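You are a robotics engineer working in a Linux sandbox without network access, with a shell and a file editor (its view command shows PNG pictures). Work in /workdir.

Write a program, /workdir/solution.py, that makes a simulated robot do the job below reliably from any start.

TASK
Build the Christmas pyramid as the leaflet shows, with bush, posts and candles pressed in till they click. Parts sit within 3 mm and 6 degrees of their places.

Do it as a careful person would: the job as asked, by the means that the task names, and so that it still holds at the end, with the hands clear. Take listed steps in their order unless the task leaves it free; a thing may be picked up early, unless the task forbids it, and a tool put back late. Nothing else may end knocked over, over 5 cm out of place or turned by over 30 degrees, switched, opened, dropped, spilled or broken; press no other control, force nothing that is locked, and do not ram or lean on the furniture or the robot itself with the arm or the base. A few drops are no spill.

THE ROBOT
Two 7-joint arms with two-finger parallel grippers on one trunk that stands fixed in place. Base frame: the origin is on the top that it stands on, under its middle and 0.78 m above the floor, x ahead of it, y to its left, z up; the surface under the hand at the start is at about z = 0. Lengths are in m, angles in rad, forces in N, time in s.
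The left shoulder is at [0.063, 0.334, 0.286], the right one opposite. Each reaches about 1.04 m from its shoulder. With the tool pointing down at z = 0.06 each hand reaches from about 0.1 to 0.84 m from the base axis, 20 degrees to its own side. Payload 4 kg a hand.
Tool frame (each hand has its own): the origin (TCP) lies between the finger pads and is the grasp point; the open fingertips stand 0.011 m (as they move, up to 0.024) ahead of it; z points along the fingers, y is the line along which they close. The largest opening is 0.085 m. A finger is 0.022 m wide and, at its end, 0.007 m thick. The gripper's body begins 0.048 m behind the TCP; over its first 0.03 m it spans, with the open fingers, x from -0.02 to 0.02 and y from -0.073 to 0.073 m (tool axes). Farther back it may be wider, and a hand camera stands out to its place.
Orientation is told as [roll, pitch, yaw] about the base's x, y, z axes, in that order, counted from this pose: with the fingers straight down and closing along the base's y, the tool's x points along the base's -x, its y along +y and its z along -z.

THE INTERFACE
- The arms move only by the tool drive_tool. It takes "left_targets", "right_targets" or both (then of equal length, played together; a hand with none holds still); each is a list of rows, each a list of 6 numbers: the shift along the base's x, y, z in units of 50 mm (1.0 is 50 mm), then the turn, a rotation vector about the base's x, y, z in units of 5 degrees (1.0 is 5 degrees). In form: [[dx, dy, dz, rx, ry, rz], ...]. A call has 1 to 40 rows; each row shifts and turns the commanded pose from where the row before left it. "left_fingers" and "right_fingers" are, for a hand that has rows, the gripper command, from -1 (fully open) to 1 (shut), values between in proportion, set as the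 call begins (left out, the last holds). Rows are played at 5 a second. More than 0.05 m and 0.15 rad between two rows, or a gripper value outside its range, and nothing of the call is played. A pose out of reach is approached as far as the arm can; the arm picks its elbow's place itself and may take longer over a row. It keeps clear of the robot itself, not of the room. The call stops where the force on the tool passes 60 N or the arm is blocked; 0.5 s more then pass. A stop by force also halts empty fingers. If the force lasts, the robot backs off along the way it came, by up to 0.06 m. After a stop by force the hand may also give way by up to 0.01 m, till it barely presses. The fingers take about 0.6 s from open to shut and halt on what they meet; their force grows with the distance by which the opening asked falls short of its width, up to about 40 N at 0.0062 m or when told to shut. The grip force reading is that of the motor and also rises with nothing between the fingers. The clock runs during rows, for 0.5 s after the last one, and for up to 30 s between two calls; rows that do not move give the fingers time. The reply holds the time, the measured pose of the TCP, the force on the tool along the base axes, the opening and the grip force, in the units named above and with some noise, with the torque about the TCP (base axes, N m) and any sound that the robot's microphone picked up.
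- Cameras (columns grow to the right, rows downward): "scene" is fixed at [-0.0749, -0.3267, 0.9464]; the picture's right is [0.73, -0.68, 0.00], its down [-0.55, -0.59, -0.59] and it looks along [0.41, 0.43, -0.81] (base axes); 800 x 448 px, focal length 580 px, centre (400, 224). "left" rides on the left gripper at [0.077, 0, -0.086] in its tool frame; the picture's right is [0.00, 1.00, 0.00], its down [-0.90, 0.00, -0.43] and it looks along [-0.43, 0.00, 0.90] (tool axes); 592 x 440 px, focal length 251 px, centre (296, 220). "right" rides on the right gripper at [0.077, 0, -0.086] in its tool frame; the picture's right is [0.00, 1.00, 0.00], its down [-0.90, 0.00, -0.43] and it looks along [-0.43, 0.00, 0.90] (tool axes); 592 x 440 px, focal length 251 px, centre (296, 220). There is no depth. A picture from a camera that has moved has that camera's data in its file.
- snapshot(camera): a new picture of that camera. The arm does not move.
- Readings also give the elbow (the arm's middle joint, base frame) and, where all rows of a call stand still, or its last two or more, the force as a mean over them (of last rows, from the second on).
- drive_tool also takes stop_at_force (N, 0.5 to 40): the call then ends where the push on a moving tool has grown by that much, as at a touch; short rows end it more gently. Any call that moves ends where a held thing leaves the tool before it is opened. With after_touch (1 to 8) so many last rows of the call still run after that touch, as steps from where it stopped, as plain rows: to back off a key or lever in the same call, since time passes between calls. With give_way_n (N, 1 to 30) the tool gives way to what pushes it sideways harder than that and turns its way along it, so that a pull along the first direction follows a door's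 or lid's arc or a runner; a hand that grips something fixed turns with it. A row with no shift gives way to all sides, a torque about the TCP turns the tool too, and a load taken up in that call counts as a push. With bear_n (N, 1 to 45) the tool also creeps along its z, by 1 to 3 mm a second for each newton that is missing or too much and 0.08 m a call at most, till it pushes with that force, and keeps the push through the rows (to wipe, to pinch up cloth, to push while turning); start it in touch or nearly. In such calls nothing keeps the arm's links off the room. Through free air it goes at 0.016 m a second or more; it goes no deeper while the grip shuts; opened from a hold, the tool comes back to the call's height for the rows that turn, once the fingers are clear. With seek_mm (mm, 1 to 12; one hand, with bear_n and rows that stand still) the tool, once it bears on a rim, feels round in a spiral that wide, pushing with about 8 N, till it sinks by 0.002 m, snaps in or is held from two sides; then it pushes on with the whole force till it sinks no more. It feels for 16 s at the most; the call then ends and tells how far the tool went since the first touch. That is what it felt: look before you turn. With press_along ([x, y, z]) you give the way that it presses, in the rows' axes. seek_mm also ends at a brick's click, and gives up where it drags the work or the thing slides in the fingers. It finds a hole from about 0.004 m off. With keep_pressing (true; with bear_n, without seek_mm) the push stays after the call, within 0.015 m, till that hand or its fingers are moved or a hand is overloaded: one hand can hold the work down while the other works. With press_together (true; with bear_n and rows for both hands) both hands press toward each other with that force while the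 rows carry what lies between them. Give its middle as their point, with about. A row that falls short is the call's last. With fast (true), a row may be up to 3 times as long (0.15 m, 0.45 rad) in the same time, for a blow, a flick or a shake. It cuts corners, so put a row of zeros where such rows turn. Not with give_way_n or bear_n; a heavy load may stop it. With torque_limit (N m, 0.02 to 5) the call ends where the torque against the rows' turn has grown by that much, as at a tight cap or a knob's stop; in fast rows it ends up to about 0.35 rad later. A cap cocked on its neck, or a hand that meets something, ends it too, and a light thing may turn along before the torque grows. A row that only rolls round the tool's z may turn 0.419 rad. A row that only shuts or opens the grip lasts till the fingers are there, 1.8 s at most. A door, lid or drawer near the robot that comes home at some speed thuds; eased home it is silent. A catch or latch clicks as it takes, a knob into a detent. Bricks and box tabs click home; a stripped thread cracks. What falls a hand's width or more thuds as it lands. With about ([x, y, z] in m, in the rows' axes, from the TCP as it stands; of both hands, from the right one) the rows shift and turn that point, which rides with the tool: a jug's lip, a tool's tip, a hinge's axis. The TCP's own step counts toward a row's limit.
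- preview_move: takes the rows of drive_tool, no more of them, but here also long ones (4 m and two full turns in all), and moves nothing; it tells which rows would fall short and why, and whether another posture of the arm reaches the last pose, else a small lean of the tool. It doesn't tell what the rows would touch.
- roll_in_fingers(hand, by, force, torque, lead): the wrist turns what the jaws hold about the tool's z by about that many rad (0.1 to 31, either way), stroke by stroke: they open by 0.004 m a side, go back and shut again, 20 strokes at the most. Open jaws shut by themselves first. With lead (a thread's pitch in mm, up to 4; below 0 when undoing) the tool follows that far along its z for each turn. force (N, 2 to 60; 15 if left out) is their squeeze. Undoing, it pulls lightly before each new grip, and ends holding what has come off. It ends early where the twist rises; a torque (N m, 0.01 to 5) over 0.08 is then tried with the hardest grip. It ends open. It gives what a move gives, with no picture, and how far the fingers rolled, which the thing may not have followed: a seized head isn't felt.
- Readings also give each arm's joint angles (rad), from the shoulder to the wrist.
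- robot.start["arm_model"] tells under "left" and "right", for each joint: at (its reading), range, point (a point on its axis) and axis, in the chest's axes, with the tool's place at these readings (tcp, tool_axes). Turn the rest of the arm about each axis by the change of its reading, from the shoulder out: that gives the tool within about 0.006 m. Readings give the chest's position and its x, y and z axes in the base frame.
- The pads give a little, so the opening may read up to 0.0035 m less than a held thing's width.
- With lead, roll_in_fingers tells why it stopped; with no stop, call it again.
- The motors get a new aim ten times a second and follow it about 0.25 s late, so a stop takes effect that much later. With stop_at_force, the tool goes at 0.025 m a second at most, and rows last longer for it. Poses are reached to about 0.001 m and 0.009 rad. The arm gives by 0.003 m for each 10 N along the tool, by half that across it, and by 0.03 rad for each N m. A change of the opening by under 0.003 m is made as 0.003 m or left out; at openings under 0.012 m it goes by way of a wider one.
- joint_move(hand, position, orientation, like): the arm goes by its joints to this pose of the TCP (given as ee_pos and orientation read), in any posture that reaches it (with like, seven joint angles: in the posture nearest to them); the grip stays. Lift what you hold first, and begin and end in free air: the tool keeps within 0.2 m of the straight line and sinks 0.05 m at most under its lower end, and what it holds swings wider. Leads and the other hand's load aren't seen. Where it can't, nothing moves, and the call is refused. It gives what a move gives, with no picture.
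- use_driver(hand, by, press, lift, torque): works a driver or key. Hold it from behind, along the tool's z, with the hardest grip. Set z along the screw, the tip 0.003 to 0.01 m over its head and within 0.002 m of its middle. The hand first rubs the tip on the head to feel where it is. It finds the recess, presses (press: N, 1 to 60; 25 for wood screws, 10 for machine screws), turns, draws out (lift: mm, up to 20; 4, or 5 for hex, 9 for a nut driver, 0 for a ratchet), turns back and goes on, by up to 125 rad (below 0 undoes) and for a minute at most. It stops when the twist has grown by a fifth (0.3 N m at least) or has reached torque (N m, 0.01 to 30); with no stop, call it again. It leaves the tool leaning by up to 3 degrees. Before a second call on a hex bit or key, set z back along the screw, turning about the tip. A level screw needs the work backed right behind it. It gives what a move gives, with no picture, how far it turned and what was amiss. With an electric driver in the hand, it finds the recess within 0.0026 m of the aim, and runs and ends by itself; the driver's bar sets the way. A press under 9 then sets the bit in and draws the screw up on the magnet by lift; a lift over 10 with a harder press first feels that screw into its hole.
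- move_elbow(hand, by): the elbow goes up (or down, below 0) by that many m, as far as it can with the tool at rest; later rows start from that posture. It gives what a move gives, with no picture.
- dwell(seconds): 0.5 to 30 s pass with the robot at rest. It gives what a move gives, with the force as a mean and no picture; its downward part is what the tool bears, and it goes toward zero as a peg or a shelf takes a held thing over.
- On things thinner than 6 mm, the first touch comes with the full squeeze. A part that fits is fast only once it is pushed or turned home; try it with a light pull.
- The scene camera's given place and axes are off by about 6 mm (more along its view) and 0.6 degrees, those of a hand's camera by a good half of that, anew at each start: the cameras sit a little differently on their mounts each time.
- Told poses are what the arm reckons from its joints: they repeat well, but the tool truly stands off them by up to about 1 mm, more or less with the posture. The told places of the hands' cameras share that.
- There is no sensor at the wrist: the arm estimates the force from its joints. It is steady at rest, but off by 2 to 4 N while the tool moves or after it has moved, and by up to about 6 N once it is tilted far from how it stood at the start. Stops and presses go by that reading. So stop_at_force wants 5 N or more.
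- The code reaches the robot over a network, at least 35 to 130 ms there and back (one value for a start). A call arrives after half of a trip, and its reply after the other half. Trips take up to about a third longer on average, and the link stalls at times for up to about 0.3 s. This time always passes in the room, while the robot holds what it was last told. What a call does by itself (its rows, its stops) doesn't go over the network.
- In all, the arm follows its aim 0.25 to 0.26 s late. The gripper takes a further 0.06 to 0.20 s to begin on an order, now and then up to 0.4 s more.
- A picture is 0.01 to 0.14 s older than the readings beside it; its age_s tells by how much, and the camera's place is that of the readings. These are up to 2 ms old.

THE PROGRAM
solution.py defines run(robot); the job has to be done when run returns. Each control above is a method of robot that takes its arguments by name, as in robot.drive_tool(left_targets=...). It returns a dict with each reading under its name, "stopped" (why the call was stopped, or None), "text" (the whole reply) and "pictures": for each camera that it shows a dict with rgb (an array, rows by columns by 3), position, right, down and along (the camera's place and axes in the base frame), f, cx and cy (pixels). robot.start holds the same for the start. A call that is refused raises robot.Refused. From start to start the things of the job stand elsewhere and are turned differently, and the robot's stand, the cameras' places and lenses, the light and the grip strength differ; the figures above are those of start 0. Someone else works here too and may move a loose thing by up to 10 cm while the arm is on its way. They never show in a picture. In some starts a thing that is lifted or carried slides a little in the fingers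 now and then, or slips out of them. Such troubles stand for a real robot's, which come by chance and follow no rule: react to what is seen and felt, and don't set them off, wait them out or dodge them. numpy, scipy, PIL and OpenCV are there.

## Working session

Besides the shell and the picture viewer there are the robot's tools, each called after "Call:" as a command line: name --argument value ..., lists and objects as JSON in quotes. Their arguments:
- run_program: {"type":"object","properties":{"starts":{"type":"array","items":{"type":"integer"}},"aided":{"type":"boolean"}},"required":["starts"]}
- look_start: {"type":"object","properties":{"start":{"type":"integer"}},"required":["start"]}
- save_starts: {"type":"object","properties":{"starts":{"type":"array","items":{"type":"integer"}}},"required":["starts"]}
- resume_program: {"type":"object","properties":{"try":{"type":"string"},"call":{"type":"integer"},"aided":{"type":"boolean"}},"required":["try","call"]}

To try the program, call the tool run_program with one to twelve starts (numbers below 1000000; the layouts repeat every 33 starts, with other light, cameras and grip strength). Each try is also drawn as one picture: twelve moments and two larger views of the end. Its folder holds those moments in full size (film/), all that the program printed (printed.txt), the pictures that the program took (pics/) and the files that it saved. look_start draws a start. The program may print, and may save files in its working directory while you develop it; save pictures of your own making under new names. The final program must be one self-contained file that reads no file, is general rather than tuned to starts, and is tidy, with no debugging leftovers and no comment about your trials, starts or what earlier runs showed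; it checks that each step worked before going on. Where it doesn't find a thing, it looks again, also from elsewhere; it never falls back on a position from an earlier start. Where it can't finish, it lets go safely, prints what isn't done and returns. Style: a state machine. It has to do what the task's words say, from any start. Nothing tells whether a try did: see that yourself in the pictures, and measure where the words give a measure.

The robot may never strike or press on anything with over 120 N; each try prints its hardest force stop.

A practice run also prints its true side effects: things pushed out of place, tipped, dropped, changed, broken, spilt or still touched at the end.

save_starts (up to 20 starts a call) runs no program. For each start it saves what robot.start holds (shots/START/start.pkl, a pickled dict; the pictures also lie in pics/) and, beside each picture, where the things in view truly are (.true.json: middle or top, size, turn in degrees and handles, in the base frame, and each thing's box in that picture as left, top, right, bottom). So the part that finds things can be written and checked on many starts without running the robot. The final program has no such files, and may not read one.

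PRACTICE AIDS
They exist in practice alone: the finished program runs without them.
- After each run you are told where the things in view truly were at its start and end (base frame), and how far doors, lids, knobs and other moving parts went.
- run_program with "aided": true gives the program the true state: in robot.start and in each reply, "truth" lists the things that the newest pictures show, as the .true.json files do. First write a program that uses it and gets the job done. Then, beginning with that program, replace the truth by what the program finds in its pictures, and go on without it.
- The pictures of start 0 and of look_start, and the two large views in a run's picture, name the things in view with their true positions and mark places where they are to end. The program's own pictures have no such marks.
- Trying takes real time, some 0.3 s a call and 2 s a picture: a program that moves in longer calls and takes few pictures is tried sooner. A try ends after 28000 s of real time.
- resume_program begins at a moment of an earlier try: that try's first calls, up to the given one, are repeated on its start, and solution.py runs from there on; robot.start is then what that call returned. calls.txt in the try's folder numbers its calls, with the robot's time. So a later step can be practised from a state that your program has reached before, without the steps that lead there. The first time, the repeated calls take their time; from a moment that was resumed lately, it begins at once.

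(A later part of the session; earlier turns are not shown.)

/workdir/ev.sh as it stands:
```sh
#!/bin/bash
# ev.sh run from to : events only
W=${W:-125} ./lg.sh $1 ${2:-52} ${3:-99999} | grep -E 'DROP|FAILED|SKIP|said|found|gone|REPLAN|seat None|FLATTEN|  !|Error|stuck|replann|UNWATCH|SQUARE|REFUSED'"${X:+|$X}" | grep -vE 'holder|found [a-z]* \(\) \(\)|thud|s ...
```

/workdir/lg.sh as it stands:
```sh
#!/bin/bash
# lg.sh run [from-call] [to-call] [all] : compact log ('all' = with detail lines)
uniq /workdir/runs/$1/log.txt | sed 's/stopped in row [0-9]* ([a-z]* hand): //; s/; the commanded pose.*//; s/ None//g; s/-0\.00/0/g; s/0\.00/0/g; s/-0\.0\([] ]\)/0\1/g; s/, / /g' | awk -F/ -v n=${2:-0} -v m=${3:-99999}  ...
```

Call:
run_program --starts '[200,201,202,203,204,205,206,207,208,209,210,211]'

```text
start 200: the program ran to its end; ended at 1223 s after 765 calls; force stops 0; side effects: none; picture: runs/032_start200/film.png
truly, at the start (base frame, m): pyramid foot middle [0.36, -0.08, 0.025], turned -90.0 degrees; steel spindle middle [0.47, -0.33, 0.097], turned -90.0 degrees; white turntable middle [0.253, -0.44, 0.023], turned 178.0 degrees; turned spruce middle [0.402, -0.232, 0.038], turned -90.0 degrees; turned spruce middle [0.402, -0.284, 0.038], turned -90.0 degrees; turned spruce middle [0.402, -0.336, 0.038], turned -90.0 degrees; cross beam middle [0.151, -0.085, 0.014], turned 138.0 degrees; red hub middle [0.401, 0.08, 0.027], turned -98.0 degrees; wooden vane middle [0.233, 0.336, 0.016], turned 148.0 degrees; wooden vane middle [0.253, 0.216, 0.022], turned -90.0 degrees; wooden vane middle [0.253, 0.15, 0.022], turned -90.0 degrees; wooden vane middle [0.332, 0.373, 0.013], turned 159.0 degrees; wooden vane middle [0.413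, 0.216, 0.022], turned -90.0 degrees; wooden vane middle [0.413, 0.15, 0.022], turned -90.0 degrees; brass bush middle [0.337, 0.092, 0.021], turned 163.0 degrees; turned post middle [0.47, -0.21, 0.083], turned -90.0 degrees
truly, at the end (base frame, m): pyramid foot middle [0.36, -0.08, 0.025], turned -90.0 degrees; steel spindle middle [0.36, -0.08, 0.12], turned -84.0 degrees; white turntable middle [0.36, -0.079, 0.071], turned 29.0 degrees; turned spruce middle [0.377, -0.111, 0.092], turned 60.0 degrees; turned spruce middle [0.378, -0.048, 0.092], turned -119.0 degrees; turned spruce middle [0.324, -0.079, 0.092], turned 122.0 degrees; cross beam middle [0.36, -0.08, 0.167], turned 90.0 degrees; red hub middle [0.36, -0.079, 0.202], turned -89.0 degrees; wooden vane middle [0.393, -0.02, 0.2], turned -29.0 degrees; wooden vane middle [0.292, -0.08, 0.201], turned 91.0 degrees; wooden vane middle [0.428, -0.078, 0.201], turned -89.0 degrees; wooden vane middle [0.327, -0.139, 0.202], turned 151.0 degrees; wooden vane middle [0.396, -0.137, 0.202], turned -149.0 degrees; wooden vane middle [0.325, -0.021, 0.201], turned 31.0 degrees; turned post middle [0.36, -0.148, 0.103], turned -71.0 degrees; turned post middle [0.36, -0.012, 0.103], turned -49.0 degrees
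the pyramid is built
cpu 169 real 1907

start 201: the program ran to its end; ended at 1261 s after 777 calls; force stops 0; side effects: none; picture: runs/032_start201/film.png
truly, at the start (base frame, m): pyramid foot middle [0.36, 0.12, 0.025], turned -90.0 degrees; steel spindle middle [0.47, -0.13, 0.097], turned -90.0 degrees; white turntable middle [0.43, -0.251, 0.023], turned 88.0 degrees; turned spruce middle [0.402, -0.032, 0.038], turned -90.0 degrees; turned spruce middle [0.402, -0.084, 0.038], turned -90.0 degrees; turned spruce middle [0.218, -0.136, 0.038], turned -163.0 degrees; cross beam middle [0.076, 0.179, 0.006], turned -101.0 degrees; red hub middle [0.455, 0.27, 0.027], turned -90.0 degrees; wooden vane middle [0.188, 0.569, 0.007], turned -40.0 degrees; wooden vane middle [0.253, 0.416, 0.022], turned -90.0 degrees; wooden vane middle [0.253, 0.35, 0.022], turned -90.0 degrees; wooden vane middle [0.413, 0.482, 0.022], turned -90.0 degrees; wooden vane middle [0.413, 0.416, 0.022], turned -90.0 degrees; wooden vane middle [0.377, 0.586, 0.007], turned 64.0 degrees; brass bush middle [0.349, 0.261, 0.021], turned -43.0 degrees; turned post middle [0.47, -0.01, 0.083], turned -90.0 degrees
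truly, at the end (base frame, m): pyramid foot middle [0.36, 0.121, 0.025], turned -90.0 degrees; white turntable middle [0.36, 0.121, 0.071], turned -89.0 degrees; turned spruce middle [0.377, 0.152, 0.092], turned -178.0 degrees; turned spruce middle [0.379, 0.09, 0.092], turned 118.0 degrees; turned spruce middle [0.324, 0.12, 0.092], turned -86.0 degrees; cross beam middle [0.361, 0.12, 0.167], turned 90.0 degrees; red hub middle [0.36, 0.121, 0.202], turned -149.0 degrees; wooden vane middle [0.327, 0.061, 0.201], turned 151.0 degrees; wooden vane middle [0.394, 0.18, 0.201], turned -29.0 degrees; wooden vane middle [0.325, 0.179, 0.2], turned 31.0 degrees; wooden vane middle [0.395, 0.062, 0.202], turned -149.0 degrees; wooden vane middle [0.292, 0.119, 0.2], turned 91.0 degrees; wooden vane middle [0.428, 0.122, 0.202], turned -89.0 degrees; turned post middle [0.36, 0.189, 0.103], turned -96.0 degrees; turned post middle [0.36, 0.053, 0.103], turned -79.0 degrees; pyramid candle middle [0.291, 0.066, 0.065], turned -34.0 degrees
the pyramid is built
cpu 176 real 1996

start 202: the program ran to its end; ended at 1477 s after 835 calls; force stops 0; side effects: none; picture: runs/032_start202/film.png
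truly, at the start (base frame, m): pyramid foot middle [0.36, -0.08, 0.025], turned -90.0 degrees; steel spindle middle [0.47, -0.33, 0.097], turned -90.0 degrees; white turntable middle [0.222, -0.422, 0.023], turned 128.0 degrees; turned spruce middle [0.372, -0.218, 0.038], turned 11.0 degrees; turned spruce middle [0.377, -0.29, 0.038], turned -165.0 degrees; turned spruce middle [0.493, -0.429, 0.038], turned 133.0 degrees; cross beam middle [0.18, -0.086, 0.015], turned 91.0 degrees; red hub middle [0.455, 0.07, 0.027], turned -90.0 degrees; wooden vane middle [0.339, 0.369, 0.007], turned 74.0 degrees; wooden vane middle [0.253, 0.216, 0.022], turned -90.0 degrees; wooden vane middle [0.253, 0.15, 0.022], turned -90.0 degrees; wooden vane middle [0.175, 0.299, 0.012], turned -60.0 degrees; wooden vane middle [0.413, 0.216, 0.022], turned -90.0 degrees; wooden vane middle [0.413, 0.15, 0.022], turned -90.0 degrees; brass bush middle [0.259, 0.097, 0.021], turned -136.0 degrees; turned post middle [0.47, -0.21, 0.083], turned -90.0 degrees
truly, at the end (base frame, m): pyramid foot middle [0.36, -0.08, 0.025], turned -90.0 degrees; white turntable middle [0.36, -0.079, 0.071], turned 32.0 degrees; turned spruce middle [0.377, -0.047, 0.092], turned 33.0 degrees; turned spruce middle [0.325, -0.08, 0.092], turned 2.0 degrees; turned spruce middle [0.38, -0.11, 0.092], turned -164.0 degrees; cross beam middle [0.36, -0.079, 0.167], turned 90.0 degrees; red hub middle [0.36, -0.08, 0.202], turned -91.0 degrees; wooden vane middle [0.325, -0.138, 0.2], turned 149.0 degrees; wooden vane middle [0.327, -0.02, 0.202], turned 29.0 degrees; wooden vane middle [0.292, -0.079, 0.2], turned 89.0 degrees; wooden vane middle [0.175, 0.3, 0.012], turned -60.0 degrees; wooden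 vane middle [0.428, -0.081, 0.202], turned -91.0 degrees; wooden vane middle [0.393, -0.14, 0.201], turned -151.0 degrees; turned post middle [0.36, -0.012, 0.103], turned -83.0 degrees; turned post middle [0.36, -0.148, 0.103], turned -1.0 degrees; pyramid candle middle [0.43, -0.025, 0.065], turned -35.0 degrees
not done: vane
cpu 257 real 2277

start 203: the program ran to its end; ended at 1266 s after 770 calls; force stops 0; side effects: none; picture: runs/032_start203/film.png
truly, at the start (base frame, m): pyramid foot middle [0.36, 0.12, 0.025], turned -90.0 degrees; steel spindle middle [0.47, -0.13, 0.097], turned -90.0 degrees; white turntable middle [0.195, -0.115, 0.023], turned -35.0 degrees; turned spruce middle [0.402, -0.032, 0.038], turned -90.0 degrees; turned spruce middle [0.402, -0.084, 0.038], turned -90.0 degrees; turned spruce middle [0.554, -0.193, 0.011], turned 83.0 degrees; cross beam middle [0.19, 0.22, 0.015], turned -90.0 degrees; red hub middle [0.455, 0.27, 0.027], turned -90.0 degrees; wooden vane middle [0.186, 0.569, 0.007], turned 136.0 degrees; wooden vane middle [0.253, 0.416, 0.022], turned -90.0 degrees; wooden vane middle [0.253, 0.35, 0.022], turned -90.0 degrees; wooden vane middle [0.517, 0.424, 0.01], turned 9.0 degrees; wooden vane middle [0.413, 0.416, 0.022], turned -90.0 degrees; wooden vane middle [0.413, 0.35, 0.022], turned -90.0 degrees; brass bush middle [0.294, 0.268, 0.021], turned 139.0 degrees; turned post middle [0.47, -0.01, 0.083], turned -90.0 degrees
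truly, at the end (base frame, m): pyramid foot middle [0.36, 0.12, 0.025], turned -90.0 degrees; white turntable middle [0.36, 0.119, 0.071], turned 29.0 degrees; turned spruce middle [0.324, 0.12, 0.092], turned -92.0 degrees; turned spruce middle [0.377, 0.088, 0.092], turned 90.0 degrees; cross beam middle [0.36, 0.119, 0.167], turned -90.0 degrees; red hub middle [0.36, 0.12, 0.202], turned -89.0 degrees; wooden vane middle [0.292, 0.118, 0.202], turned 91.0 degrees; wooden vane middle [0.325, 0.178, 0.201], turned 31.0 degrees; wooden vane middle [0.428, 0.121, 0.2], turned -89.0 degrees; wooden vane middle [0.396, 0.062, 0.201], turned -149.0 degrees; wooden vane middle [0.327, 0.06, 0.202], turned 151.0 degrees; wooden vane middle [0.392, 0.18, 0.2], turned -29.0 degrees; turned post middle [0.36, 0.188, 0.103], turned -69.0 degrees; turned post middle [0.36, 0.052, 0.103], turned -34.0 degrees; pyramid candle middle [0.429, 0.174, 0.065], turned -34.0 degrees; pyramid candle middle [0.429, 0.065, 0.065], turned -70.0 degrees
the pyramid is built
cpu 164 real 1955

start 204: the program ran to its end; ended at 1334 s after 832 calls; force stops 0; side effects: none; picture: runs/032_start204/film.png
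truly, at the start (base frame, m): pyramid foot middle [0.36, -0.08, 0.025], turned -90.0 degrees; steel spindle middle [0.47, -0.33, 0.097], turned -90.0 degrees; white turntable middle [0.518, -0.421, 0.021], turned 81.0 degrees; turned spruce middle [0.402, -0.232, 0.038], turned -90.0 degrees; turned spruce middle [0.402, -0.284, 0.038], turned -90.0 degrees; turned spruce middle [0.264, -0.527, 0.011], turned -151.0 degrees; cross beam middle [0.114, -0.1, 0.006], turned -93.0 degrees; red hub middle [0.455, 0.07, 0.027], turned -90.0 degrees; wooden vane middle [0.176, 0.394, 0.007], turned 76.0 degrees; wooden vane middle [0.253, 0.216, 0.022], turned -90.0 degrees; wooden vane middle [0.253, 0.15, 0.022], turned -90.0 degrees; wooden vane middle [0.309, 0.368, 0.007], turned 65.0 degrees; wooden vane middle [0.413, 0.216, 0.022], turned -90.0 degrees; wooden vane middle [0.413, 0.15, 0.022], turned -90.0 degrees; brass bush middle [0.287, 0.101, 0.021], turned 44.0 degrees; turned post middle [0.47, -0.21, 0.083], turned -90.0 degrees
truly, at the end (base frame, m): pyramid foot middle [0.36, -0.08, 0.025], turned -90.0 degrees; steel spindle middle [0.361, -0.08, 0.12], turned -75.0 degrees; white turntable middle [0.361, -0.08, 0.071], turned 150.0 degrees; turned spruce middle [0.379, -0.111, 0.092], turned 62.0 degrees; turned spruce middle [0.379, -0.048, 0.092], turned 45.0 degrees; turned spruce middle [0.325, -0.079, 0.092], turned -138.0 degrees; cross beam middle [0.361, -0.079, 0.167], turned -90.0 degrees; red hub middle [0.361, -0.079, 0.202], turned -91.0 degrees; wooden vane middle [0.429, -0.081, 0.201], turned -92.0 degrees; wooden vane middle [0.396, -0.021, 0.2], turned -31.0 degrees; wooden vane middle [0.393, -0.139, 0.201], turned -152.0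 degrees; wooden vane middle [0.293, -0.077, 0.202], turned 89.0 degrees; wooden vane middle [0.325, -0.137, 0.202], turned 149.0 degrees; wooden vane middle [0.328, -0.02, 0.201], turned 28.0 degrees; turned post middle [0.36, -0.148, 0.103], turned -67.0 degrees; turned post middle [0.36, -0.012, 0.103], turned 35.0 degrees
the pyramid is built
cpu 182 real 2074

start 205: the program ran to its end; ended at 1196 s after 749 calls; force stops 0; side effects: none; picture: runs/032_start205/film.png
truly, at the start (base frame, m): pyramid foot middle [0.36, -0.08, 0.025], turned -90.0 degrees; steel spindle middle [0.47, -0.33, 0.097], turned -90.0 degrees; white turntable middle [0.442, -0.423, 0.023], turned -90.0 degrees; turned spruce middle [0.402, -0.232, 0.038], turned -90.0 degrees; turned spruce middle [0.421, -0.289, 0.038], turned -91.0 degrees; turned spruce middle [0.22, -0.415, 0.038], turned -128.0 degrees; red hub middle [0.455, 0.07, 0.027], turned -90.0 degrees; wooden vane middle [0.253, 0.282, 0.022], turned -90.0 degrees; wooden vane middle [0.253, 0.216, 0.022], turned -90.0 degrees; wooden vane middle [0.253, 0.15, 0.022], turned -90.0 degrees; wooden vane middle [0.413, 0.282, 0.022], turned -90.0 degrees; wooden vane middle [0.252, 0.392, 0.007], turned 48.0 degrees; wooden vane middle [0.413, 0.15, 0.022], turned -90.0 degrees; turned post middle [0.47, -0.21, 0.083], turned -90.0 degrees; turned post middle [0.47, -0.27, 0.083], turned -90.0 degrees; pyramid candle middle [0.335, -0.245, 0.045], turned -90.0 degrees
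truly, at the end (base frame, m): pyramid foot middle [0.361, -0.079, 0.025], turned -90.0 degrees; steel spindle middle [0.361, -0.079, 0.12], turned -46.0 degrees; white turntable middle [0.361, -0.08, 0.071], turned -91.0 degrees; turned spruce middle [0.325, -0.078, 0.092], turned -60.0 degrees; turned spruce middle [0.378, -0.111, 0.092], turned -75.0 degrees; turned spruce middle [0.379, -0.049, 0.092], turned -39.0 degrees; cross beam middle [0.361, -0.079, 0.167], turned 90.0 degrees; red hub middle [0.36, -0.079, 0.202], turned -90.0 degrees; wooden vane middle [0.326, -0.138, 0.201], turned 150.0 degrees; wooden vane middle [0.327, -0.02, 0.201], turned 30.0 degrees; wooden vane middle [0.394, -0.139, 0.201], turned -150.0 degrees; wooden vane middle [0.292, -0.079, 0.201], turned 90.0 degrees; wooden vane middle [0.395, -0.021, 0.201], turned -30.0 degrees; wooden vane middle [0.428, -0.08, 0.201], turned -90.0 degrees; turned post middle [0.36, -0.011, 0.103], turned -61.0 degrees; turned post middle [0.361, -0.147, 0.103], turned -60.0 degrees
the pyramid is built
cpu 161 real 1906

start 206: the program ran to its end; ended at 1337 s after 805 calls; force stops 0; side effects: none; picture: runs/032_start206/film.png
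truly, at the start (base frame, m): pyramid foot middle [0.36, 0.12, 0.025], turned -90.0 degrees; steel spindle middle [0.47, -0.13, 0.097], turned -90.0 degrees; white turntable middle [0.206, -0.156, 0.023], turned 85.0 degrees; turned spruce middle [0.402, -0.032, 0.038], turned -90.0 degrees; turned spruce middle [0.402, -0.084, 0.038], turned -90.0 degrees; turned spruce middle [0.528, -0.208, 0.029], turned -104.0 degrees; cross beam middle [0.072, 0.145, 0.006], turned -58.0 degrees; red hub middle [0.455, 0.27, 0.027], turned -90.0 degrees; wooden vane middle [0.253, 0.482, 0.022], turned -90.0 degrees; wooden vane middle [0.253, 0.416, 0.022], turned -90.0 degrees; wooden vane middle [0.253, 0.35, 0.022], turned -90.0 degrees; wooden vane middle [0.413, 0.482, 0.022], turned -90.0 degrees; wooden vane middle [0.417, 0.592, 0.007], turned 47.0 degrees; wooden vane middle [0.491, 0.393, 0.012], turned 59.0 degrees; brass bush middle [0.263, 0.301, 0.021], turned 17.0 degrees; turned post middle [0.47, -0.01, 0.083], turned -90.0 degrees
truly, at the end (base frame, m): pyramid foot middle [0.361, 0.12, 0.025], turned -90.0 degrees; white turntable middle [0.361, 0.12, 0.071], turned 31.0 degrees; turned spruce middle [0.325, 0.12, 0.092], turned -87.0 degrees; turned spruce middle [0.379, 0.09, 0.092], turned 47.0 degrees; turned spruce middle [0.378, 0.152, 0.092], turned -147.0 degrees; cross beam middle [0.361, 0.12, 0.167], turned -90.0 degrees; red hub middle [0.36, 0.12, 0.202], turned 151.0 degrees; wooden vane middle [0.394, 0.179, 0.202], turned -29.0 degrees; wooden vane middle [0.428, 0.121, 0.202], turned -89.0 degrees; wooden vane middle [0.293, 0.119, 0.201], turned 91.0 degrees; wooden vane middle [0.328, 0.06, 0.201], turned 151.0 degrees; wooden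 vane middle [0.326, 0.179, 0.201], turned 31.0 degrees; wooden vane middle [0.395, 0.061, 0.201], turned -149.0 degrees; turned post middle [0.361, 0.052, 0.103], turned -120.0 degrees; turned post middle [0.361, 0.188, 0.103], turned -42.0 degrees; pyramid candle middle [0.43, 0.066, 0.065], turned -115.0 degrees
the pyramid is built
cpu 177 real 2117

start 207: the program ran to its end; ended at 1191 s after 766 calls; force stops 0; side effects: none; picture: runs/032_start207/film.png
truly, at the start (base frame, m): pyramid foot middle [0.36, -0.08, 0.025], turned -90.0 degrees; steel spindle middle [0.47, -0.33, 0.097], turned -90.0 degrees; white turntable middle [0.442, -0.423, 0.023], turned -90.0 degrees; turned spruce middle [0.402, -0.232, 0.038], turned -90.0 degrees; turned spruce middle [0.402, -0.284, 0.038], turned -90.0 degrees; turned spruce middle [0.198, -0.331, 0.038], turned -178.0 degrees; cross beam middle [0.169, -0.03, 0.015], turned -126.0 degrees; red hub middle [0.455, 0.07, 0.027], turned -90.0 degrees; wooden vane middle [0.253, 0.282, 0.022], turned -90.0 degrees; wooden vane middle [0.253, 0.216, 0.022], turned -90.0 degrees; wooden vane middle [0.253, 0.15, 0.022], turned -90.0 degrees; wooden vane middle [0.377, 0.315, 0.011], turned -138.0 degrees; wooden vane middle [0.204, 0.385, 0.007], turned 110.0 degrees; wooden vane middle [0.413, 0.15, 0.022], turned -90.0 degrees; brass bush middle [0.325, 0.065, 0.021], turned -88.0 degrees; turned post middle [0.47, -0.21, 0.083], turned -90.0 degrees
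truly, at the end (base frame, m): pyramid foot middle [0.36, -0.08, 0.025], turned -90.0 degrees; steel spindle middle [0.36, -0.08, 0.12], turned -61.0 degrees; white turntable middle [0.361, -0.08, 0.071], turned 30.0 degrees; turned spruce middle [0.325, -0.079, 0.092], turned -59.0 degrees; turned spruce middle [0.378, -0.111, 0.092], turned -74.0 degrees; cross beam middle [0.36, -0.08, 0.167], turned 90.0 degrees; red hub middle [0.361, -0.08, 0.202], turned -91.0 degrees; wooden vane middle [0.293, -0.078, 0.202], turned 89.0 degrees; wooden vane middle [0.328, -0.02, 0.201], turned 29.0 degrees; wooden vane middle [0.394, -0.139, 0.201], turned -151.0 degrees; wooden vane middle [0.325, -0.138, 0.202], turned 149.0 degrees; wooden vane middle [0.429, -0.081, 0.2], turned -91.0 degrees; wooden vane middle [0.396, -0.021, 0.2], turned -31.0 degrees; turned post middle [0.36, -0.012, 0.103], turned -56.0 degrees; turned post middle [0.36, -0.148, 0.103], turned -10.0 degrees; pyramid candle middle [0.43, -0.026, 0.065], turned -62.0 degrees
the pyramid is built
cpu 169 real 1883

start 208: the program ran to its end; ended at 1300 s after 803 calls; force stops 0; side effects: none; picture: runs/032_start208/film.png
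truly, at the start (base frame, m): pyramid foot middle [0.36, 0.12, 0.025], turned -90.0 degrees; steel spindle middle [0.47, -0.13, 0.097], turned -90.0 degrees; white turntable middle [0.249, -0.119, 0.023], turned 76.0 degrees; turned spruce middle [0.402, -0.032, 0.038], turned -90.0 degrees; turned spruce middle [0.402, -0.084, 0.038], turned -90.0 degrees; turned spruce middle [0.402, -0.136, 0.038], turned -90.0 degrees; cross beam middle [0.151, 0.208, 0.014], turned 25.0 degrees; red hub middle [0.455, 0.27, 0.027], turned -90.0 degrees; wooden vane middle [0.23, 0.563, 0.01], turned 140.0 degrees; wooden vane middle [0.253, 0.416, 0.022], turned -90.0 degrees; wooden vane middle [0.253, 0.35, 0.022], turned -90.0 degrees; wooden vane middle [0.365, 0.58, 0.007], turned -2.0 degrees; wooden vane middle [0.413, 0.416, 0.022], turned -90.0 degrees; wooden vane middle [0.413, 0.35, 0.022], turned -90.0 degrees; brass bush middle [0.309, 0.26, 0.021], turned -23.0 degrees; turned post middle [0.47, -0.01, 0.083], turned -90.0 degrees
truly, at the end (base frame, m): pyramid foot middle [0.36, 0.121, 0.025], turned -90.0 degrees; steel spindle middle [0.36, 0.121, 0.12], turned -100.0 degrees; white turntable middle [0.361, 0.12, 0.071], turned 149.0 degrees; turned spruce middle [0.379, 0.151, 0.092], turned -135.0 degrees; turned spruce middle [0.379, 0.089, 0.092], turned 121.0 degrees; turned spruce middle [0.325, 0.121, 0.092], turned 130.0 degrees; cross beam middle [0.36, 0.12, 0.167], turned 90.0 degrees; red hub middle [0.36, 0.121, 0.202], turned -150.0 degrees; wooden vane middle [0.326, 0.062, 0.201], turned 150.0 degrees; wooden vane middle [0.428, 0.12, 0.201], turned -90.0 degrees; wooden vane middle [0.395, 0.179, 0.201], turned -30.0 degrees; wooden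 vane middle [0.292, 0.121, 0.201], turned 90.0 degrees; wooden vane middle [0.327, 0.18, 0.2], turned 30.0 degrees; wooden vane middle [0.394, 0.062, 0.202], turned -150.0 degrees; turned post middle [0.36, 0.189, 0.103], turned -33.0 degrees; turned post middle [0.36, 0.053, 0.103], turned -61.0 degrees
the pyramid is built
cpu 184 real 2023

start 209: the program ran to its end; ended at 1387 s after 850 calls; force stops 0; side effects: none; picture: runs/032_start209/film.png
truly, at the start (base frame, m): pyramid foot middle [0.36, -0.03, 0.025], turned -90.0 degrees; steel spindle middle [0.47, -0.28, 0.097], turned -90.0 degrees; white turntable middle [0.485, -0.388, 0.023], turned 5.0 degrees; turned spruce middle [0.38, -0.17, 0.038], turned 114.0 degrees; turned spruce middle [0.402, -0.234, 0.038], turned -90.0 degrees; turned spruce middle [0.196, -0.314, 0.038], turned 18.0 degrees; cross beam middle [0.147, -0.018, 0.013], turned -122.0 degrees; red hub middle [0.465, 0.134, 0.027], turned -4.0 degrees; wooden vane middle [0.212, 0.447, 0.007], turned 34.0 degrees; wooden vane middle [0.253, 0.266, 0.022], turned -90.0 degrees; wooden vane middle [0.253, 0.2, 0.022], turned -90.0 degrees; wooden vane middle [0.43, 0.387, 0.012], turned 170.0 degrees; wooden vane middle [0.413, 0.266, 0.022], turned -90.0 degrees; wooden vane middle [0.413, 0.2, 0.022], turned -90.0 degrees; brass bush middle [0.307, 0.144, 0.021], turned -134.0 degrees; turned post middle [0.47, -0.16, 0.083], turned -90.0 degrees
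truly, at the end (base frame, m): pyramid foot middle [0.36, -0.029, 0.025], turned -90.0 degrees; steel spindle middle [0.36, -0.029, 0.12], turned -15.0 degrees; white turntable middle [0.36, -0.029, 0.071], turned 151.0 degrees; turned spruce middle [0.324, -0.029, 0.092], turned -95.0 degrees; turned spruce middle [0.378, 0.002, 0.092], turned -134.0 degrees; turned spruce middle [0.379, -0.059, 0.092], turned -16.0 degrees; cross beam middle [0.361, -0.03, 0.167], turned 90.0 degrees; red hub middle [0.36, -0.029, 0.202], turned -29.0 degrees; wooden vane middle [0.394, 0.03, 0.202], turned -29.0 degrees; wooden vane middle [0.326, 0.029, 0.201], turned 31.0 degrees; wooden vane middle [0.428, -0.028, 0.202], turned -89.0 degrees; wooden vane middle [0.327, -0.089, 0.2], turned 151.0 degrees; wooden vane middle [0.395, -0.088, 0.201], turned -149.0 degrees; wooden vane middle [0.292, -0.03, 0.2], turned 91.0 degrees; turned post middle [0.36, -0.097, 0.103], turned -78.0 degrees; turned post middle [0.36, 0.039, 0.103], turned -85.0 degrees
the pyramid is built
cpu 192 real 2114

start 210: the program ran to its end; ended at 1289 s after 808 calls; force stops 0; side effects: none; picture: runs/032_start210/film.png
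truly, at the start (base frame, m): pyramid foot middle [0.36, -0.08, 0.025], turned -90.0 degrees; steel spindle middle [0.47, -0.33, 0.097], turned -90.0 degrees; white turntable middle [0.226, -0.413, 0.023], turned -100.0 degrees; turned spruce middle [0.402, -0.232, 0.038], turned -90.0 degrees; turned spruce middle [0.402, -0.284, 0.038], turned -90.0 degrees; turned spruce middle [0.429, -0.45, 0.038], turned -75.0 degrees; cross beam middle [0.156, -0.021, 0.015], turned -47.0 degrees; red hub middle [0.455, 0.07, 0.027], turned -90.0 degrees; wooden vane middle [0.236, 0.354, 0.007], turned 90.0 degrees; wooden vane middle [0.253, 0.216, 0.022], turned -90.0 degrees; wooden vane middle [0.253, 0.15, 0.022], turned -90.0 degrees; wooden vane middle [0.394, 0.309, 0.016], turned 113.0 degrees; wooden vane middle [0.413, 0.216, 0.022], turned -90.0 degrees; wooden vane middle [0.413, 0.15, 0.022], turned -90.0 degrees; brass bush middle [0.328, 0.061, 0.021], turned 121.0 degrees; turned post middle [0.47, -0.21, 0.083], turned -90.0 degrees
truly, at the end (base frame, m): pyramid foot middle [0.36, -0.08, 0.025], turned -90.0 degrees; steel spindle middle [0.36, -0.08, 0.12], turned -60.0 degrees; white turntable middle [0.36, -0.08, 0.071], turned -90.0 degrees; turned spruce middle [0.324, -0.08, 0.092], turned -90.0 degrees; turned spruce middle [0.378, -0.112, 0.092], turned -74.0 degrees; turned spruce middle [0.378, -0.048, 0.092], turned -72.0 degrees; cross beam middle [0.36, -0.08, 0.167], turned 90.0 degrees; red hub middle [0.36, -0.08, 0.202], turned -90.0 degrees; wooden vane middle [0.428, -0.08, 0.2], turned -90.0 degrees; wooden vane middle [0.326, -0.021, 0.201], turned 30.0 degrees; wooden vane middle [0.395, -0.138, 0.201], turned -150.0 degrees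; wooden vane middle [0.394, -0.021, 0.2], turned -30.0 degrees; wooden vane middle [0.327, -0.139, 0.202], turned 151.0 degrees; wooden vane middle [0.292, -0.08, 0.202], turned 90.0 degrees; turned post middle [0.36, -0.148, 0.103], turned -119.0 degrees; turned post middle [0.36, -0.012, 0.103], turned -44.0 degrees
the pyramid is built
cpu 178 real 2051

start 211: the program ran to its end; ended at 1249 s after 768 calls; force stops 0; side effects: none; picture: runs/032_start211/film.png
truly, at the start (base frame, m): pyramid foot middle [0.36, 0.12, 0.025], turned -90.0 degrees; steel spindle middle [0.47, -0.13, 0.097], turned -90.0 degrees; white turntable middle [0.442, -0.223, 0.023], turned -90.0 degrees; turned spruce middle [0.402, -0.032, 0.038], turned -90.0 degrees; turned spruce middle [0.402, -0.084, 0.038], turned -90.0 degrees; turned spruce middle [0.185, -0.138, 0.038], turned -142.0 degrees; cross beam middle [0.19, 0.22, 0.015], turned -90.0 degrees; red hub middle [0.455, 0.27, 0.027], turned -90.0 degrees; wooden vane middle [0.173, 0.578, 0.007], turned 82.0 degrees; wooden vane middle [0.253, 0.416, 0.022], turned -90.0 degrees; wooden vane middle [0.253, 0.35, 0.022], turned -90.0 degrees; wooden vane middle [0.314, 0.567, 0.007], turned 107.0 degrees; wooden vane middle [0.413, 0.416, 0.022], turned -90.0 degrees; wooden vane middle [0.502, 0.576, 0.007], turned 74.0 degrees; brass bush middle [0.314, 0.277, 0.021], turned 93.0 degrees; turned post middle [0.47, -0.01, 0.083], turned -90.0 degrees
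truly, at the end (base frame, m): pyramid foot middle [0.36, 0.12, 0.025], turned -90.0 degrees; steel spindle middle [0.36, 0.12, 0.12], turned -125.0 degrees; white turntable middle [0.36, 0.121, 0.071], turned 151.0 degrees; turned spruce middle [0.379, 0.09, 0.092], turned 30.0 degrees; turned spruce middle [0.325, 0.12, 0.092], turned -120.0 degrees; turned spruce middle [0.377, 0.152, 0.092], turned -66.0 degrees; cross beam middle [0.361, 0.12, 0.167], turned -90.0 degrees; red hub middle [0.361, 0.12, 0.202], turned -88.0 degrees; wooden vane middle [0.429, 0.123, 0.2], turned -88.0 degrees; wooden vane middle [0.397, 0.063, 0.2], turned -148.0 degrees; wooden vane middle [0.293, 0.118, 0.202], turned 92.0 degrees; wooden vane middle [0.329, 0.06, 0.202], turned 152.0 degrees; wooden vane middle [0.393, 0.18, 0.201], turned -28.0 degrees; wooden vane middle [0.325, 0.178, 0.202], turned 32.0 degrees; turned post middle [0.36, 0.188, 0.103], turned -95.0 degrees; turned post middle [0.36, 0.052, 0.103], turned -63.0 degrees
the pyramid is built
cpu 181 real 1968
```

```bash
cd /workdir; ./lg.sh 032_start202 0 | grep -E 'found vane \(' | head -4 | cut -c1-260;  ./lg.sh 032_start202 680 | grep -v holder | cut -c1-170 | tail -30; for r in runs/032_*; do n=$(basename $r); echo $n $(./ev.sh $n | grep -E 'FAILED|far slide|ASIDE' | cut -d' ' -f3- | sort | uniq -c | tr -s ' ' | tr '\n' ';'); done | cut -c1-250
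```

```text
52/95 found vane (0.80 0.74 0.73 0.71 0.71 0.68 0.41) ((204 151 10 0 3 0) (203 214 11 -4 4 1) (386 358 2 -32 10 158) (134 272 6 -42 6 23) (363 150 10 -1 4 0) (363 214 11 
732/1187 found vane (0.79 0.46) ((134 271 6 -43 7 23))
753/1247 found vane (0.79 0.45) ((134 271 6 -43 6 23))
775/1289 found vane (0.72 0.35) ((134 271 7 -42 7 23))
690/1106 FITTED vane 4  askew 0
690/1106 PLAN vane left seat 5 cost 0.67 2.72 grasp (9 0 41 0 12 180) take (364 344 34 32 0 -16) 24 put (345 -104 230 0 12 59) 24
704/1140 foot 0.52 171.76 [359.0 -80.2 9.6 0.0 0.1 0.1]
718/1155 FITTED vane 5  askew 0
718/1155 PLAN vane left seat 2 cost 1.75 1.43 grasp (28 -9 33 -39 -33 -156) take (157 298 33 14 -46 -166) 29 put (384 -39 226 0 -43 -121) 24
726/1171 close 0.27 472.86 moved [5.4 -6.7 -0.1 -2.4 -1.3 -5.0] 
726/1171 FAILED APPROACH the vane is not where it was
732/1187 seat? spruce 0 False 0.26 31.35 [0.28 0.63 0.24 -0.43 0.36 0] 
732/1187 found vane (0.79 0.46) ((134 271 6 -43 7 23))
741/1218 seat? spruce 0 True 0.52 235.51 [-0.13 -0.81 -0.53 -0.81 0.30 0] 
741/1218 PLAN vane left seat 2 cost 1.75 1.48 grasp (28 -9 33 -39 -33 -156) take (156 298 33 16 -46 -167) 29 put (385 -38 225 -1 -43 -121) 24
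747/1230 close 0.28 476.78 moved [3.6 -4.1 0.2 -1.7 -0.9 -4.6] 
747/1230 FAILED APPROACH the vane is not where it was
753/1247 seat? spruce 0 False 0.29 33.01 [0.14 -0.05 0.24 -0.60 0.29 -0.01] 
753/1247 found vane (0.79 0.45) ((134 271 6 -43 6 23))
775/1289 seat? spruce 2 True 0.47 124.69 [-0.86 -1.16 0.72 -0.97 -0.17 0] 
775/1289 hub 0.51 1427.19 [359.6 -79.7 183.9 0.5 0.3 -60.2] 
775/1289 seat? hub 0 True 0.51 1447.09 [1.05 0.18 -0.89 0.78 0.22 -0.07] 
775/1289 gone vane 0.15 844.88 [362.7 429.8 1.5 -88.9 -11.0 -9.4]
775/1289 found vane (0.72 0.35) ((134 271 7 -42 7 23))
781/1326 found vane (0.38 0.28) ((-64 -553 4 12 5 -97))
802/1365 seat? spruce 1 True 0.49 211.76 [-0.93 -0.59 -0.31 0.26 0.06 0.01] 
802/1365 found vane (0.72 0.34) ((134 272 6 -43 7 23))
809/1405 found vane (0.41 0.38) ((133 -6 8 -99 -12 -93))
831/1449 found vane (0.75 0.28) ((134 271 6 -43 6 24))
032_start200 1 APPROACH the vane is not where it was;
032_start201 1 APPROACH the hub is not where it was; 1 GRASP the fingers missed the hub;
032_start202 2 APPROACH the vane is not where it was;
032_start203
032_start204
032_start205
032_start206
032_start207 1 APPROACH the bush is not where it was; 1 GRASP the fingers missed the bush;
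032_start208 1 APPROACH the turntable is not where it was; 1 GRASP the fingers missed the turntable;
032_start209 1 APPROACH the bush is not where it was; 1 GRASP the fingers missed the bush;
032_start210 1 APPROACH the vane is not where it was;
032_start211
```

```bash
cd /workdir && ./lg.sh 032_start202 718 727 all | cut -c1-170; o=runs/032_start202/o; ls $o | awk -F_ '$1>=720 && $1<=747' | grep close; python3 m.py 2 600 $o/072*close* $o/074*close*; cat src/50_vision.py
```

```text
718/1155 ~register 0.63 296.19 [0.81 0.90 -0.36 0 -0.01 0.02]
718/1155 ~hub 0.58 618.41 [359.1 -80.7 184.2 1.1 0.5 -60.9] 
718/1155 ~seat? vane 5 True 0.78 508.93 [-1.28 -0.60 0.90 -0.53 0.79 -0.21] 
718/1155 FITTED vane 5  askew 0
718/1155 ~-- CHOOSE cpu 165 real 1923
718/1155 ~cost 5.71 1.75 1.43
718/1155 PLAN vane left seat 2 cost 1.75 1.43 grasp (28 -9 33 -39 -33 -156) take (157 298 33 14 -46 -166) 29 put (384 -39 226 0 -43 -121) 24
724/1169 ~flip? vane 1 -46.06 -43.09
724/1169 ~close 0.56 195.00 moved [5.8 -7.2 0.0 -2.8 -0.9 -4.3] 
726/1171 close 0.27 472.86 moved [5.4 -6.7 -0.1 -2.4 -1.3 -5.0] 
726/1171 ~said approach: the vane is not where it was
726/1171 FAILED APPROACH the vane is not where it was
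726/1171 ~-- RECOVER cpu 166 real 1937
0724_108_close.jpg
0726_109_close.jpg
0745_129_close.jpg
0747_130_close.jpg

# ---------------------------------------------------------------- pictures

def sample(image, points):
    """The image's values at an array of (column, row) places, interpolated."""
    flat = np.ascontiguousarray(points, np.float32).reshape(len(points), -1, 2)
    values = cv2.remap(image, flat, None, cv2.INTER_LINEAR, borderMode=cv2.BORDER_REPLICATE)
    return values.reshape(*points.shape[:-1], *image.shape[2:])


# Ranges of log(red / green), log(green / blue) and log(brightness) for each paint.
PAINTS = {
    "mat": ((-0.10, 0.02), (0.15, 0.27), (3.3, 5.2)),
    "dark": ((0.27, 0.55), (0.12, 0.42), (3.0, 4.8)),
    "wood": ((0.17, 0.32), (0.32, 0.50), (4.2, 5.6)),
    "white": ((0.0, 0.18), (0.02, 0.20), (4.9, 5.6)),
    "steel": ((0.05, 0.22), (0.0, 0.30), (3.5, 5.6)),
    "brass": ((0.0, 0.36), (0.62, 2.0), (2.8, 5.6)),
    "green": ((-0.9, -0.28), (0.3, 0.8), (2.8, 4.8)),
    "red": ((0.62, 2.5), (0.0, 0.5), (2.8, 5.2)),
}
FOOT_TONE = (0.365, 0.27)
HEADINGS = 8


def tones(rgb):
    level = np.log(rgb + np.float32(4))
    return np.stack([level[..., 0] - level[..., 1], level[..., 1] - level[..., 2],
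                     np.log(rgb.mean(-1, dtype=np.float32) + 4)], -1)


def in_sight(points, eye, bodies):
    """Which of the points no body hides from an eye."""
    seen = np.ones(len(points), bool)
    if len(points) and len(bodies):
        middle = points.mean(0)
        reach = np.linalg.norm(points - middle, axis=1).max()
        for (shape, place), aside in zip(bodies, segment_distance(middles(bodies), eye, middle)):
            if aside < shape.radius + reach:
                back = inverse(place)
                seen[seen] = ~shape.hides(carry(back, points[seen]), carry(back, eye))
    return seen


class Mount:
    """Where a hand's camera truly sits relative to its told place, and its colour cast."""

    def __init__(self):
        self.error = np.eye(4)
        self.cast = np.zeros(3, np.float32)
        self.known = False


class View:
    """One picture of a hand's camera; `passing` are the bodies that stood about only while it was taken."""

    TINTS = np.array([[1 / 3, 1 / 3, 1 / 3], [1.3, -1.3, 0], [0.6, 0.6, -1.2]], np.float32)

    def __init__(self, picture, mount, opening, passing=()):
        self.rgb, self.mount, self.passing = np.asarray(picture["rgb"]), mount, passing
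        u, _, vt = np.linalg.svd(np.array([picture["right"], picture["down"], picture["along"]]).T)
        self.told = pose(picture["position"], u @ vt)
        self.focal, self.centre = picture["f"], np.array([picture["cx"], picture["cy"]]) - 0.5
        self.tints = (32 * cv2.GaussianBlur(self.rgb.astype(np.float32), (0, 0), 0.6) @ self.TINTS.T).astype(np.int16)
        self.free = self.clear_of_hand(opening)

    @property
    def camera(self):
        return self.told @ self.mount.error

    def clear_of_hand(self, opening):
        mask = 1 - self.silhouette(jaws_shape(half_mm(opening)), self.told @ inverse(LENS))
        mask[[0, -1]] = mask[:, [0, -1]] = 0
        return cv2.erode(mask, np.ones((5, 5), np.uint8))

    def silhouette(self, shape, place):
        mask = np.zeros(self.rgb.shape[:2], np.uint8)
        for hull in shape.hulls:
            seen = carry(inverse(self.camera) @ place, hull)
            seen = seen[seen[:, 2] > 0.01]
            if len(seen):
                pixels = (self.centre + self.focal * seen[:, :2] / seen[:, 2:]).round().astype(np.int32)
                cv2.fillConvexPoly(mask, cv2.convexHull(pixels), 1)
        return mask

    def project(self, points):
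        seen = carry(inverse(self.camera), points)
        depth = seen[..., 2:]
        return np.where(depth > 0.01, self.centre + self.focal * seen[..., :2] / np.maximum(depth, 0.01), -9.0)

    def lookup(self, image, pixels):
        """The nearest values of an image; its border stands for all that lies outside."""
        columns = np.clip(pixels[..., 0] + 0.5, 0, image.shape[1] - 1).astype(np.intp)
        rows = np.clip(pixels[..., 1] + 0.5, 0, image.shape[0] - 1).astype(np.intp)
        return image[rows, columns]

    def shows(self, points):
        return self.lookup(self.free, self.project(points)) > 0

    def likeness(self, paint, rgb):
        """How well colours agree with a paint, from 0 to 1."""
        low, high = np.array(PAINTS[paint], np.float32).T
        tone = tones(rgb) - self.mount.cast
        off = np.maximum(0, np.maximum(low - tone, tone - high)) / np.float32([0.04, 0.05, 0.15])
        return np.exp(-0.5 * (off ** 2).sum(-1))

    def evidence(self, paint):
        """For each heading, a half-size map of how near an edge of that heading lies beside this paint."""
        tints = self.tints / np.float32(32)
        dx, dy = (cv2.Sobel(tints, -1, *order, scale=1 / 8) for order in ((1, 0), (0, 1)))
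        xx, xy, yy = (cv2.blur(np.einsum("ijk,ijk->ij", a, b), (3, 3)) for a, b in ((dx, dx), (dx, dy), (dy, dy)))
        power = np.hypot(xx - yy, 2 * xy) * 100 / np.maximum(tints[..., 0], 25)
        painted = self.likeness(paint, cv2.blur(self.rgb, (2, 2)))
        strength = power / (power + 4.0 ** 2) * (0.15 + 0.85 * cv2.dilate(painted, np.ones((5, 5))))
        heading, maps = np.arctan2(2 * xy, xx - yy), []
        for k in range(HEADINGS):
            level = strength * np.maximum(0, np.cos(heading - k * 2 * math.pi / HEADINGS)) ** 2
            level = cv2.GaussianBlur(cv2.dilate(level, np.ones((3, 3))), (0, 0), 1.0)
            maps.append(np.where(self.free > 0, level, 0.35)[::2, ::2])
        maps = np.pad(np.array(maps)[:, 1:-1, 1:-1], ((0, 0), (1, 1), (1, 1)), constant_values=0.35)
        return (255 * maps).astype(np.uint8)

    def contour(self, shape, place, others=()):
        """The part of a shape's contour that this picture shows, in the shape's own frame."""
        eye = self.camera[:3, 3]
        rows = shape.contour(carry(inverse(place), eye))
        points = carry(place, rows[0])
        keep = self.shows(points)
        keep[keep] = in_sight(points[keep], eye, [*others, *(body for body in self.passing if body[0] is not shape)])
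        return [r[keep] for r in rows]

    def across(self, points, tangents):
        """Pixels of edge points, the edges' normals in the picture, and the pixels that a metre of edge covers."""
        pixels = self.project(points)
        along = (self.project(points + 1e-4 * tangents) - pixels) / 1e-4
        length = np.linalg.norm(along, axis=1)
        return pixels, np.c_[along[:, 1], -along[:, 0]] / np.maximum(length, 1e-9)[:, None], length

    def edges_near(self, pixels, normals, reach):
        """Offsets and strengths (0 to 1) of the picture's edges along each normal."""
        offsets = np.arange(-reach - 1.5, reach + 1.6, 0.5)
        line = pixels[:, None] + offsets[:, None] * normals[:, None]
        side = np.c_[-normals[:, 1], normals[:, 0]][:, None]
        before, level, after = (sample(self.tints, line + k * side) / np.float32(32) for k in (-1, 0, 1))
        level = (before + level + after) / 3
        scale = np.sqrt(np.maximum(level[:, 1:-1, 0], 25) / 100)
        change = np.linalg.norm(level[:, 2:] - level[:, :-2], axis=2) / scale
        sideways = np.linalg.norm(after - before, axis=2)[:, 1:-1] / (2 * scale)
        low, top, high = change[:, :-2], change[:, 1:-1], change[:, 2:]
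        peak = (top > low) & (top >= high) & (sideways[:, 1:-1] < 0.6 * top)
        exact = offsets[2:-2] + 0.25 * (high - low) / np.maximum(2 * top - low - high, 1e-6)
        return exact, np.where(peak, top ** 2 / (top ** 2 + 5.0 ** 2), 0)

    def match(self, points, tangents, slack):
        """For each edge point: its offset from the likeliest edge, a weight, and the offset's gradient in space."""
        pixels, normals, length = self.across(points, tangents)
        camera = self.camera
        seen = carry(inverse(camera), points)
        slack *= float(np.clip(0.11 / np.median(seen[:, 2]), 1, 2.5))
        offsets, strengths = self.edges_near(pixels, normals, math.ceil(2.5 * slack))
        likely = strengths * np.exp(-0.5 * (np.minimum(abs(offsets), 50) / slack) ** 2)
        rows, best = np.arange(len(points)), likely.argmax(1)
        gradient = self.focal / seen[:, 2:] * np.c_[normals, -(normals * seen[:, :2]).sum(1) / seen[:, 2]]
        share = np.minimum(1, length * MM)
        return np.clip(offsets[rows, best], -50, 50), likely[rows, best], share, gradient @ camera[:3, :3].T


@dataclass
class Fit:
    place: np.ndarray
    score: float
    count: float


def best_fit(fits):
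    return max(fits, key=lambda fit: fit.score)


def refine(shape, start, views, spread, others=(), slacks=(3, 2.5, 2, 1.5, 1.2, 1, 0.8, 0.8), axes=None, pivot=None):
    """Fits a shape's pose to the edges in the views.

    spread: how far the pose may be from the start, as three shifts and three turns along `axes`.
    """
    pivot = shape.middle if pivot is None else pivot
    frame = np.kron(np.eye(2), np.eye(3) if axes is None else axes)
    prior = frame @ np.diag(1 / np.asarray(spread, float) ** 2) @ frame.T
    place, score, count = start, 0.0, 0.0
    for index, slack in enumerate(slacks):
        if index % 3 == 0:
            contours = [v.contour(shape, place, others) for v in views]
        centre = carry(place, pivot)
        off = np.r_[centre - carry(start, pivot), rotvec(place @ inverse(start))]
        normal, right, score, count = prior.copy(), -prior @ off, 0.0, 0.0
        for view, (points, tangents, _, _) in zip(views, contours):
            if len(points) < 6:
                continue
            points = carry(place, points)
            offset, likely, share, gradient = view.match(points, tangents @ place[:3, :3].T, slack)
            rows = np.c_[gradient, np.cross(points - centre, gradient)]
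            weight = likely * share / max(1.0, share.sum() / 150)
            normal += rows.T @ (rows * weight[:, None])
            right += rows.T @ (offset * weight)
            score, count = score + likely @ share, count + share.sum()
        place = nudge(place, np.linalg.solve(normal, right), centre)
    return Fit(place, score / max(count, 10.0), count)
```

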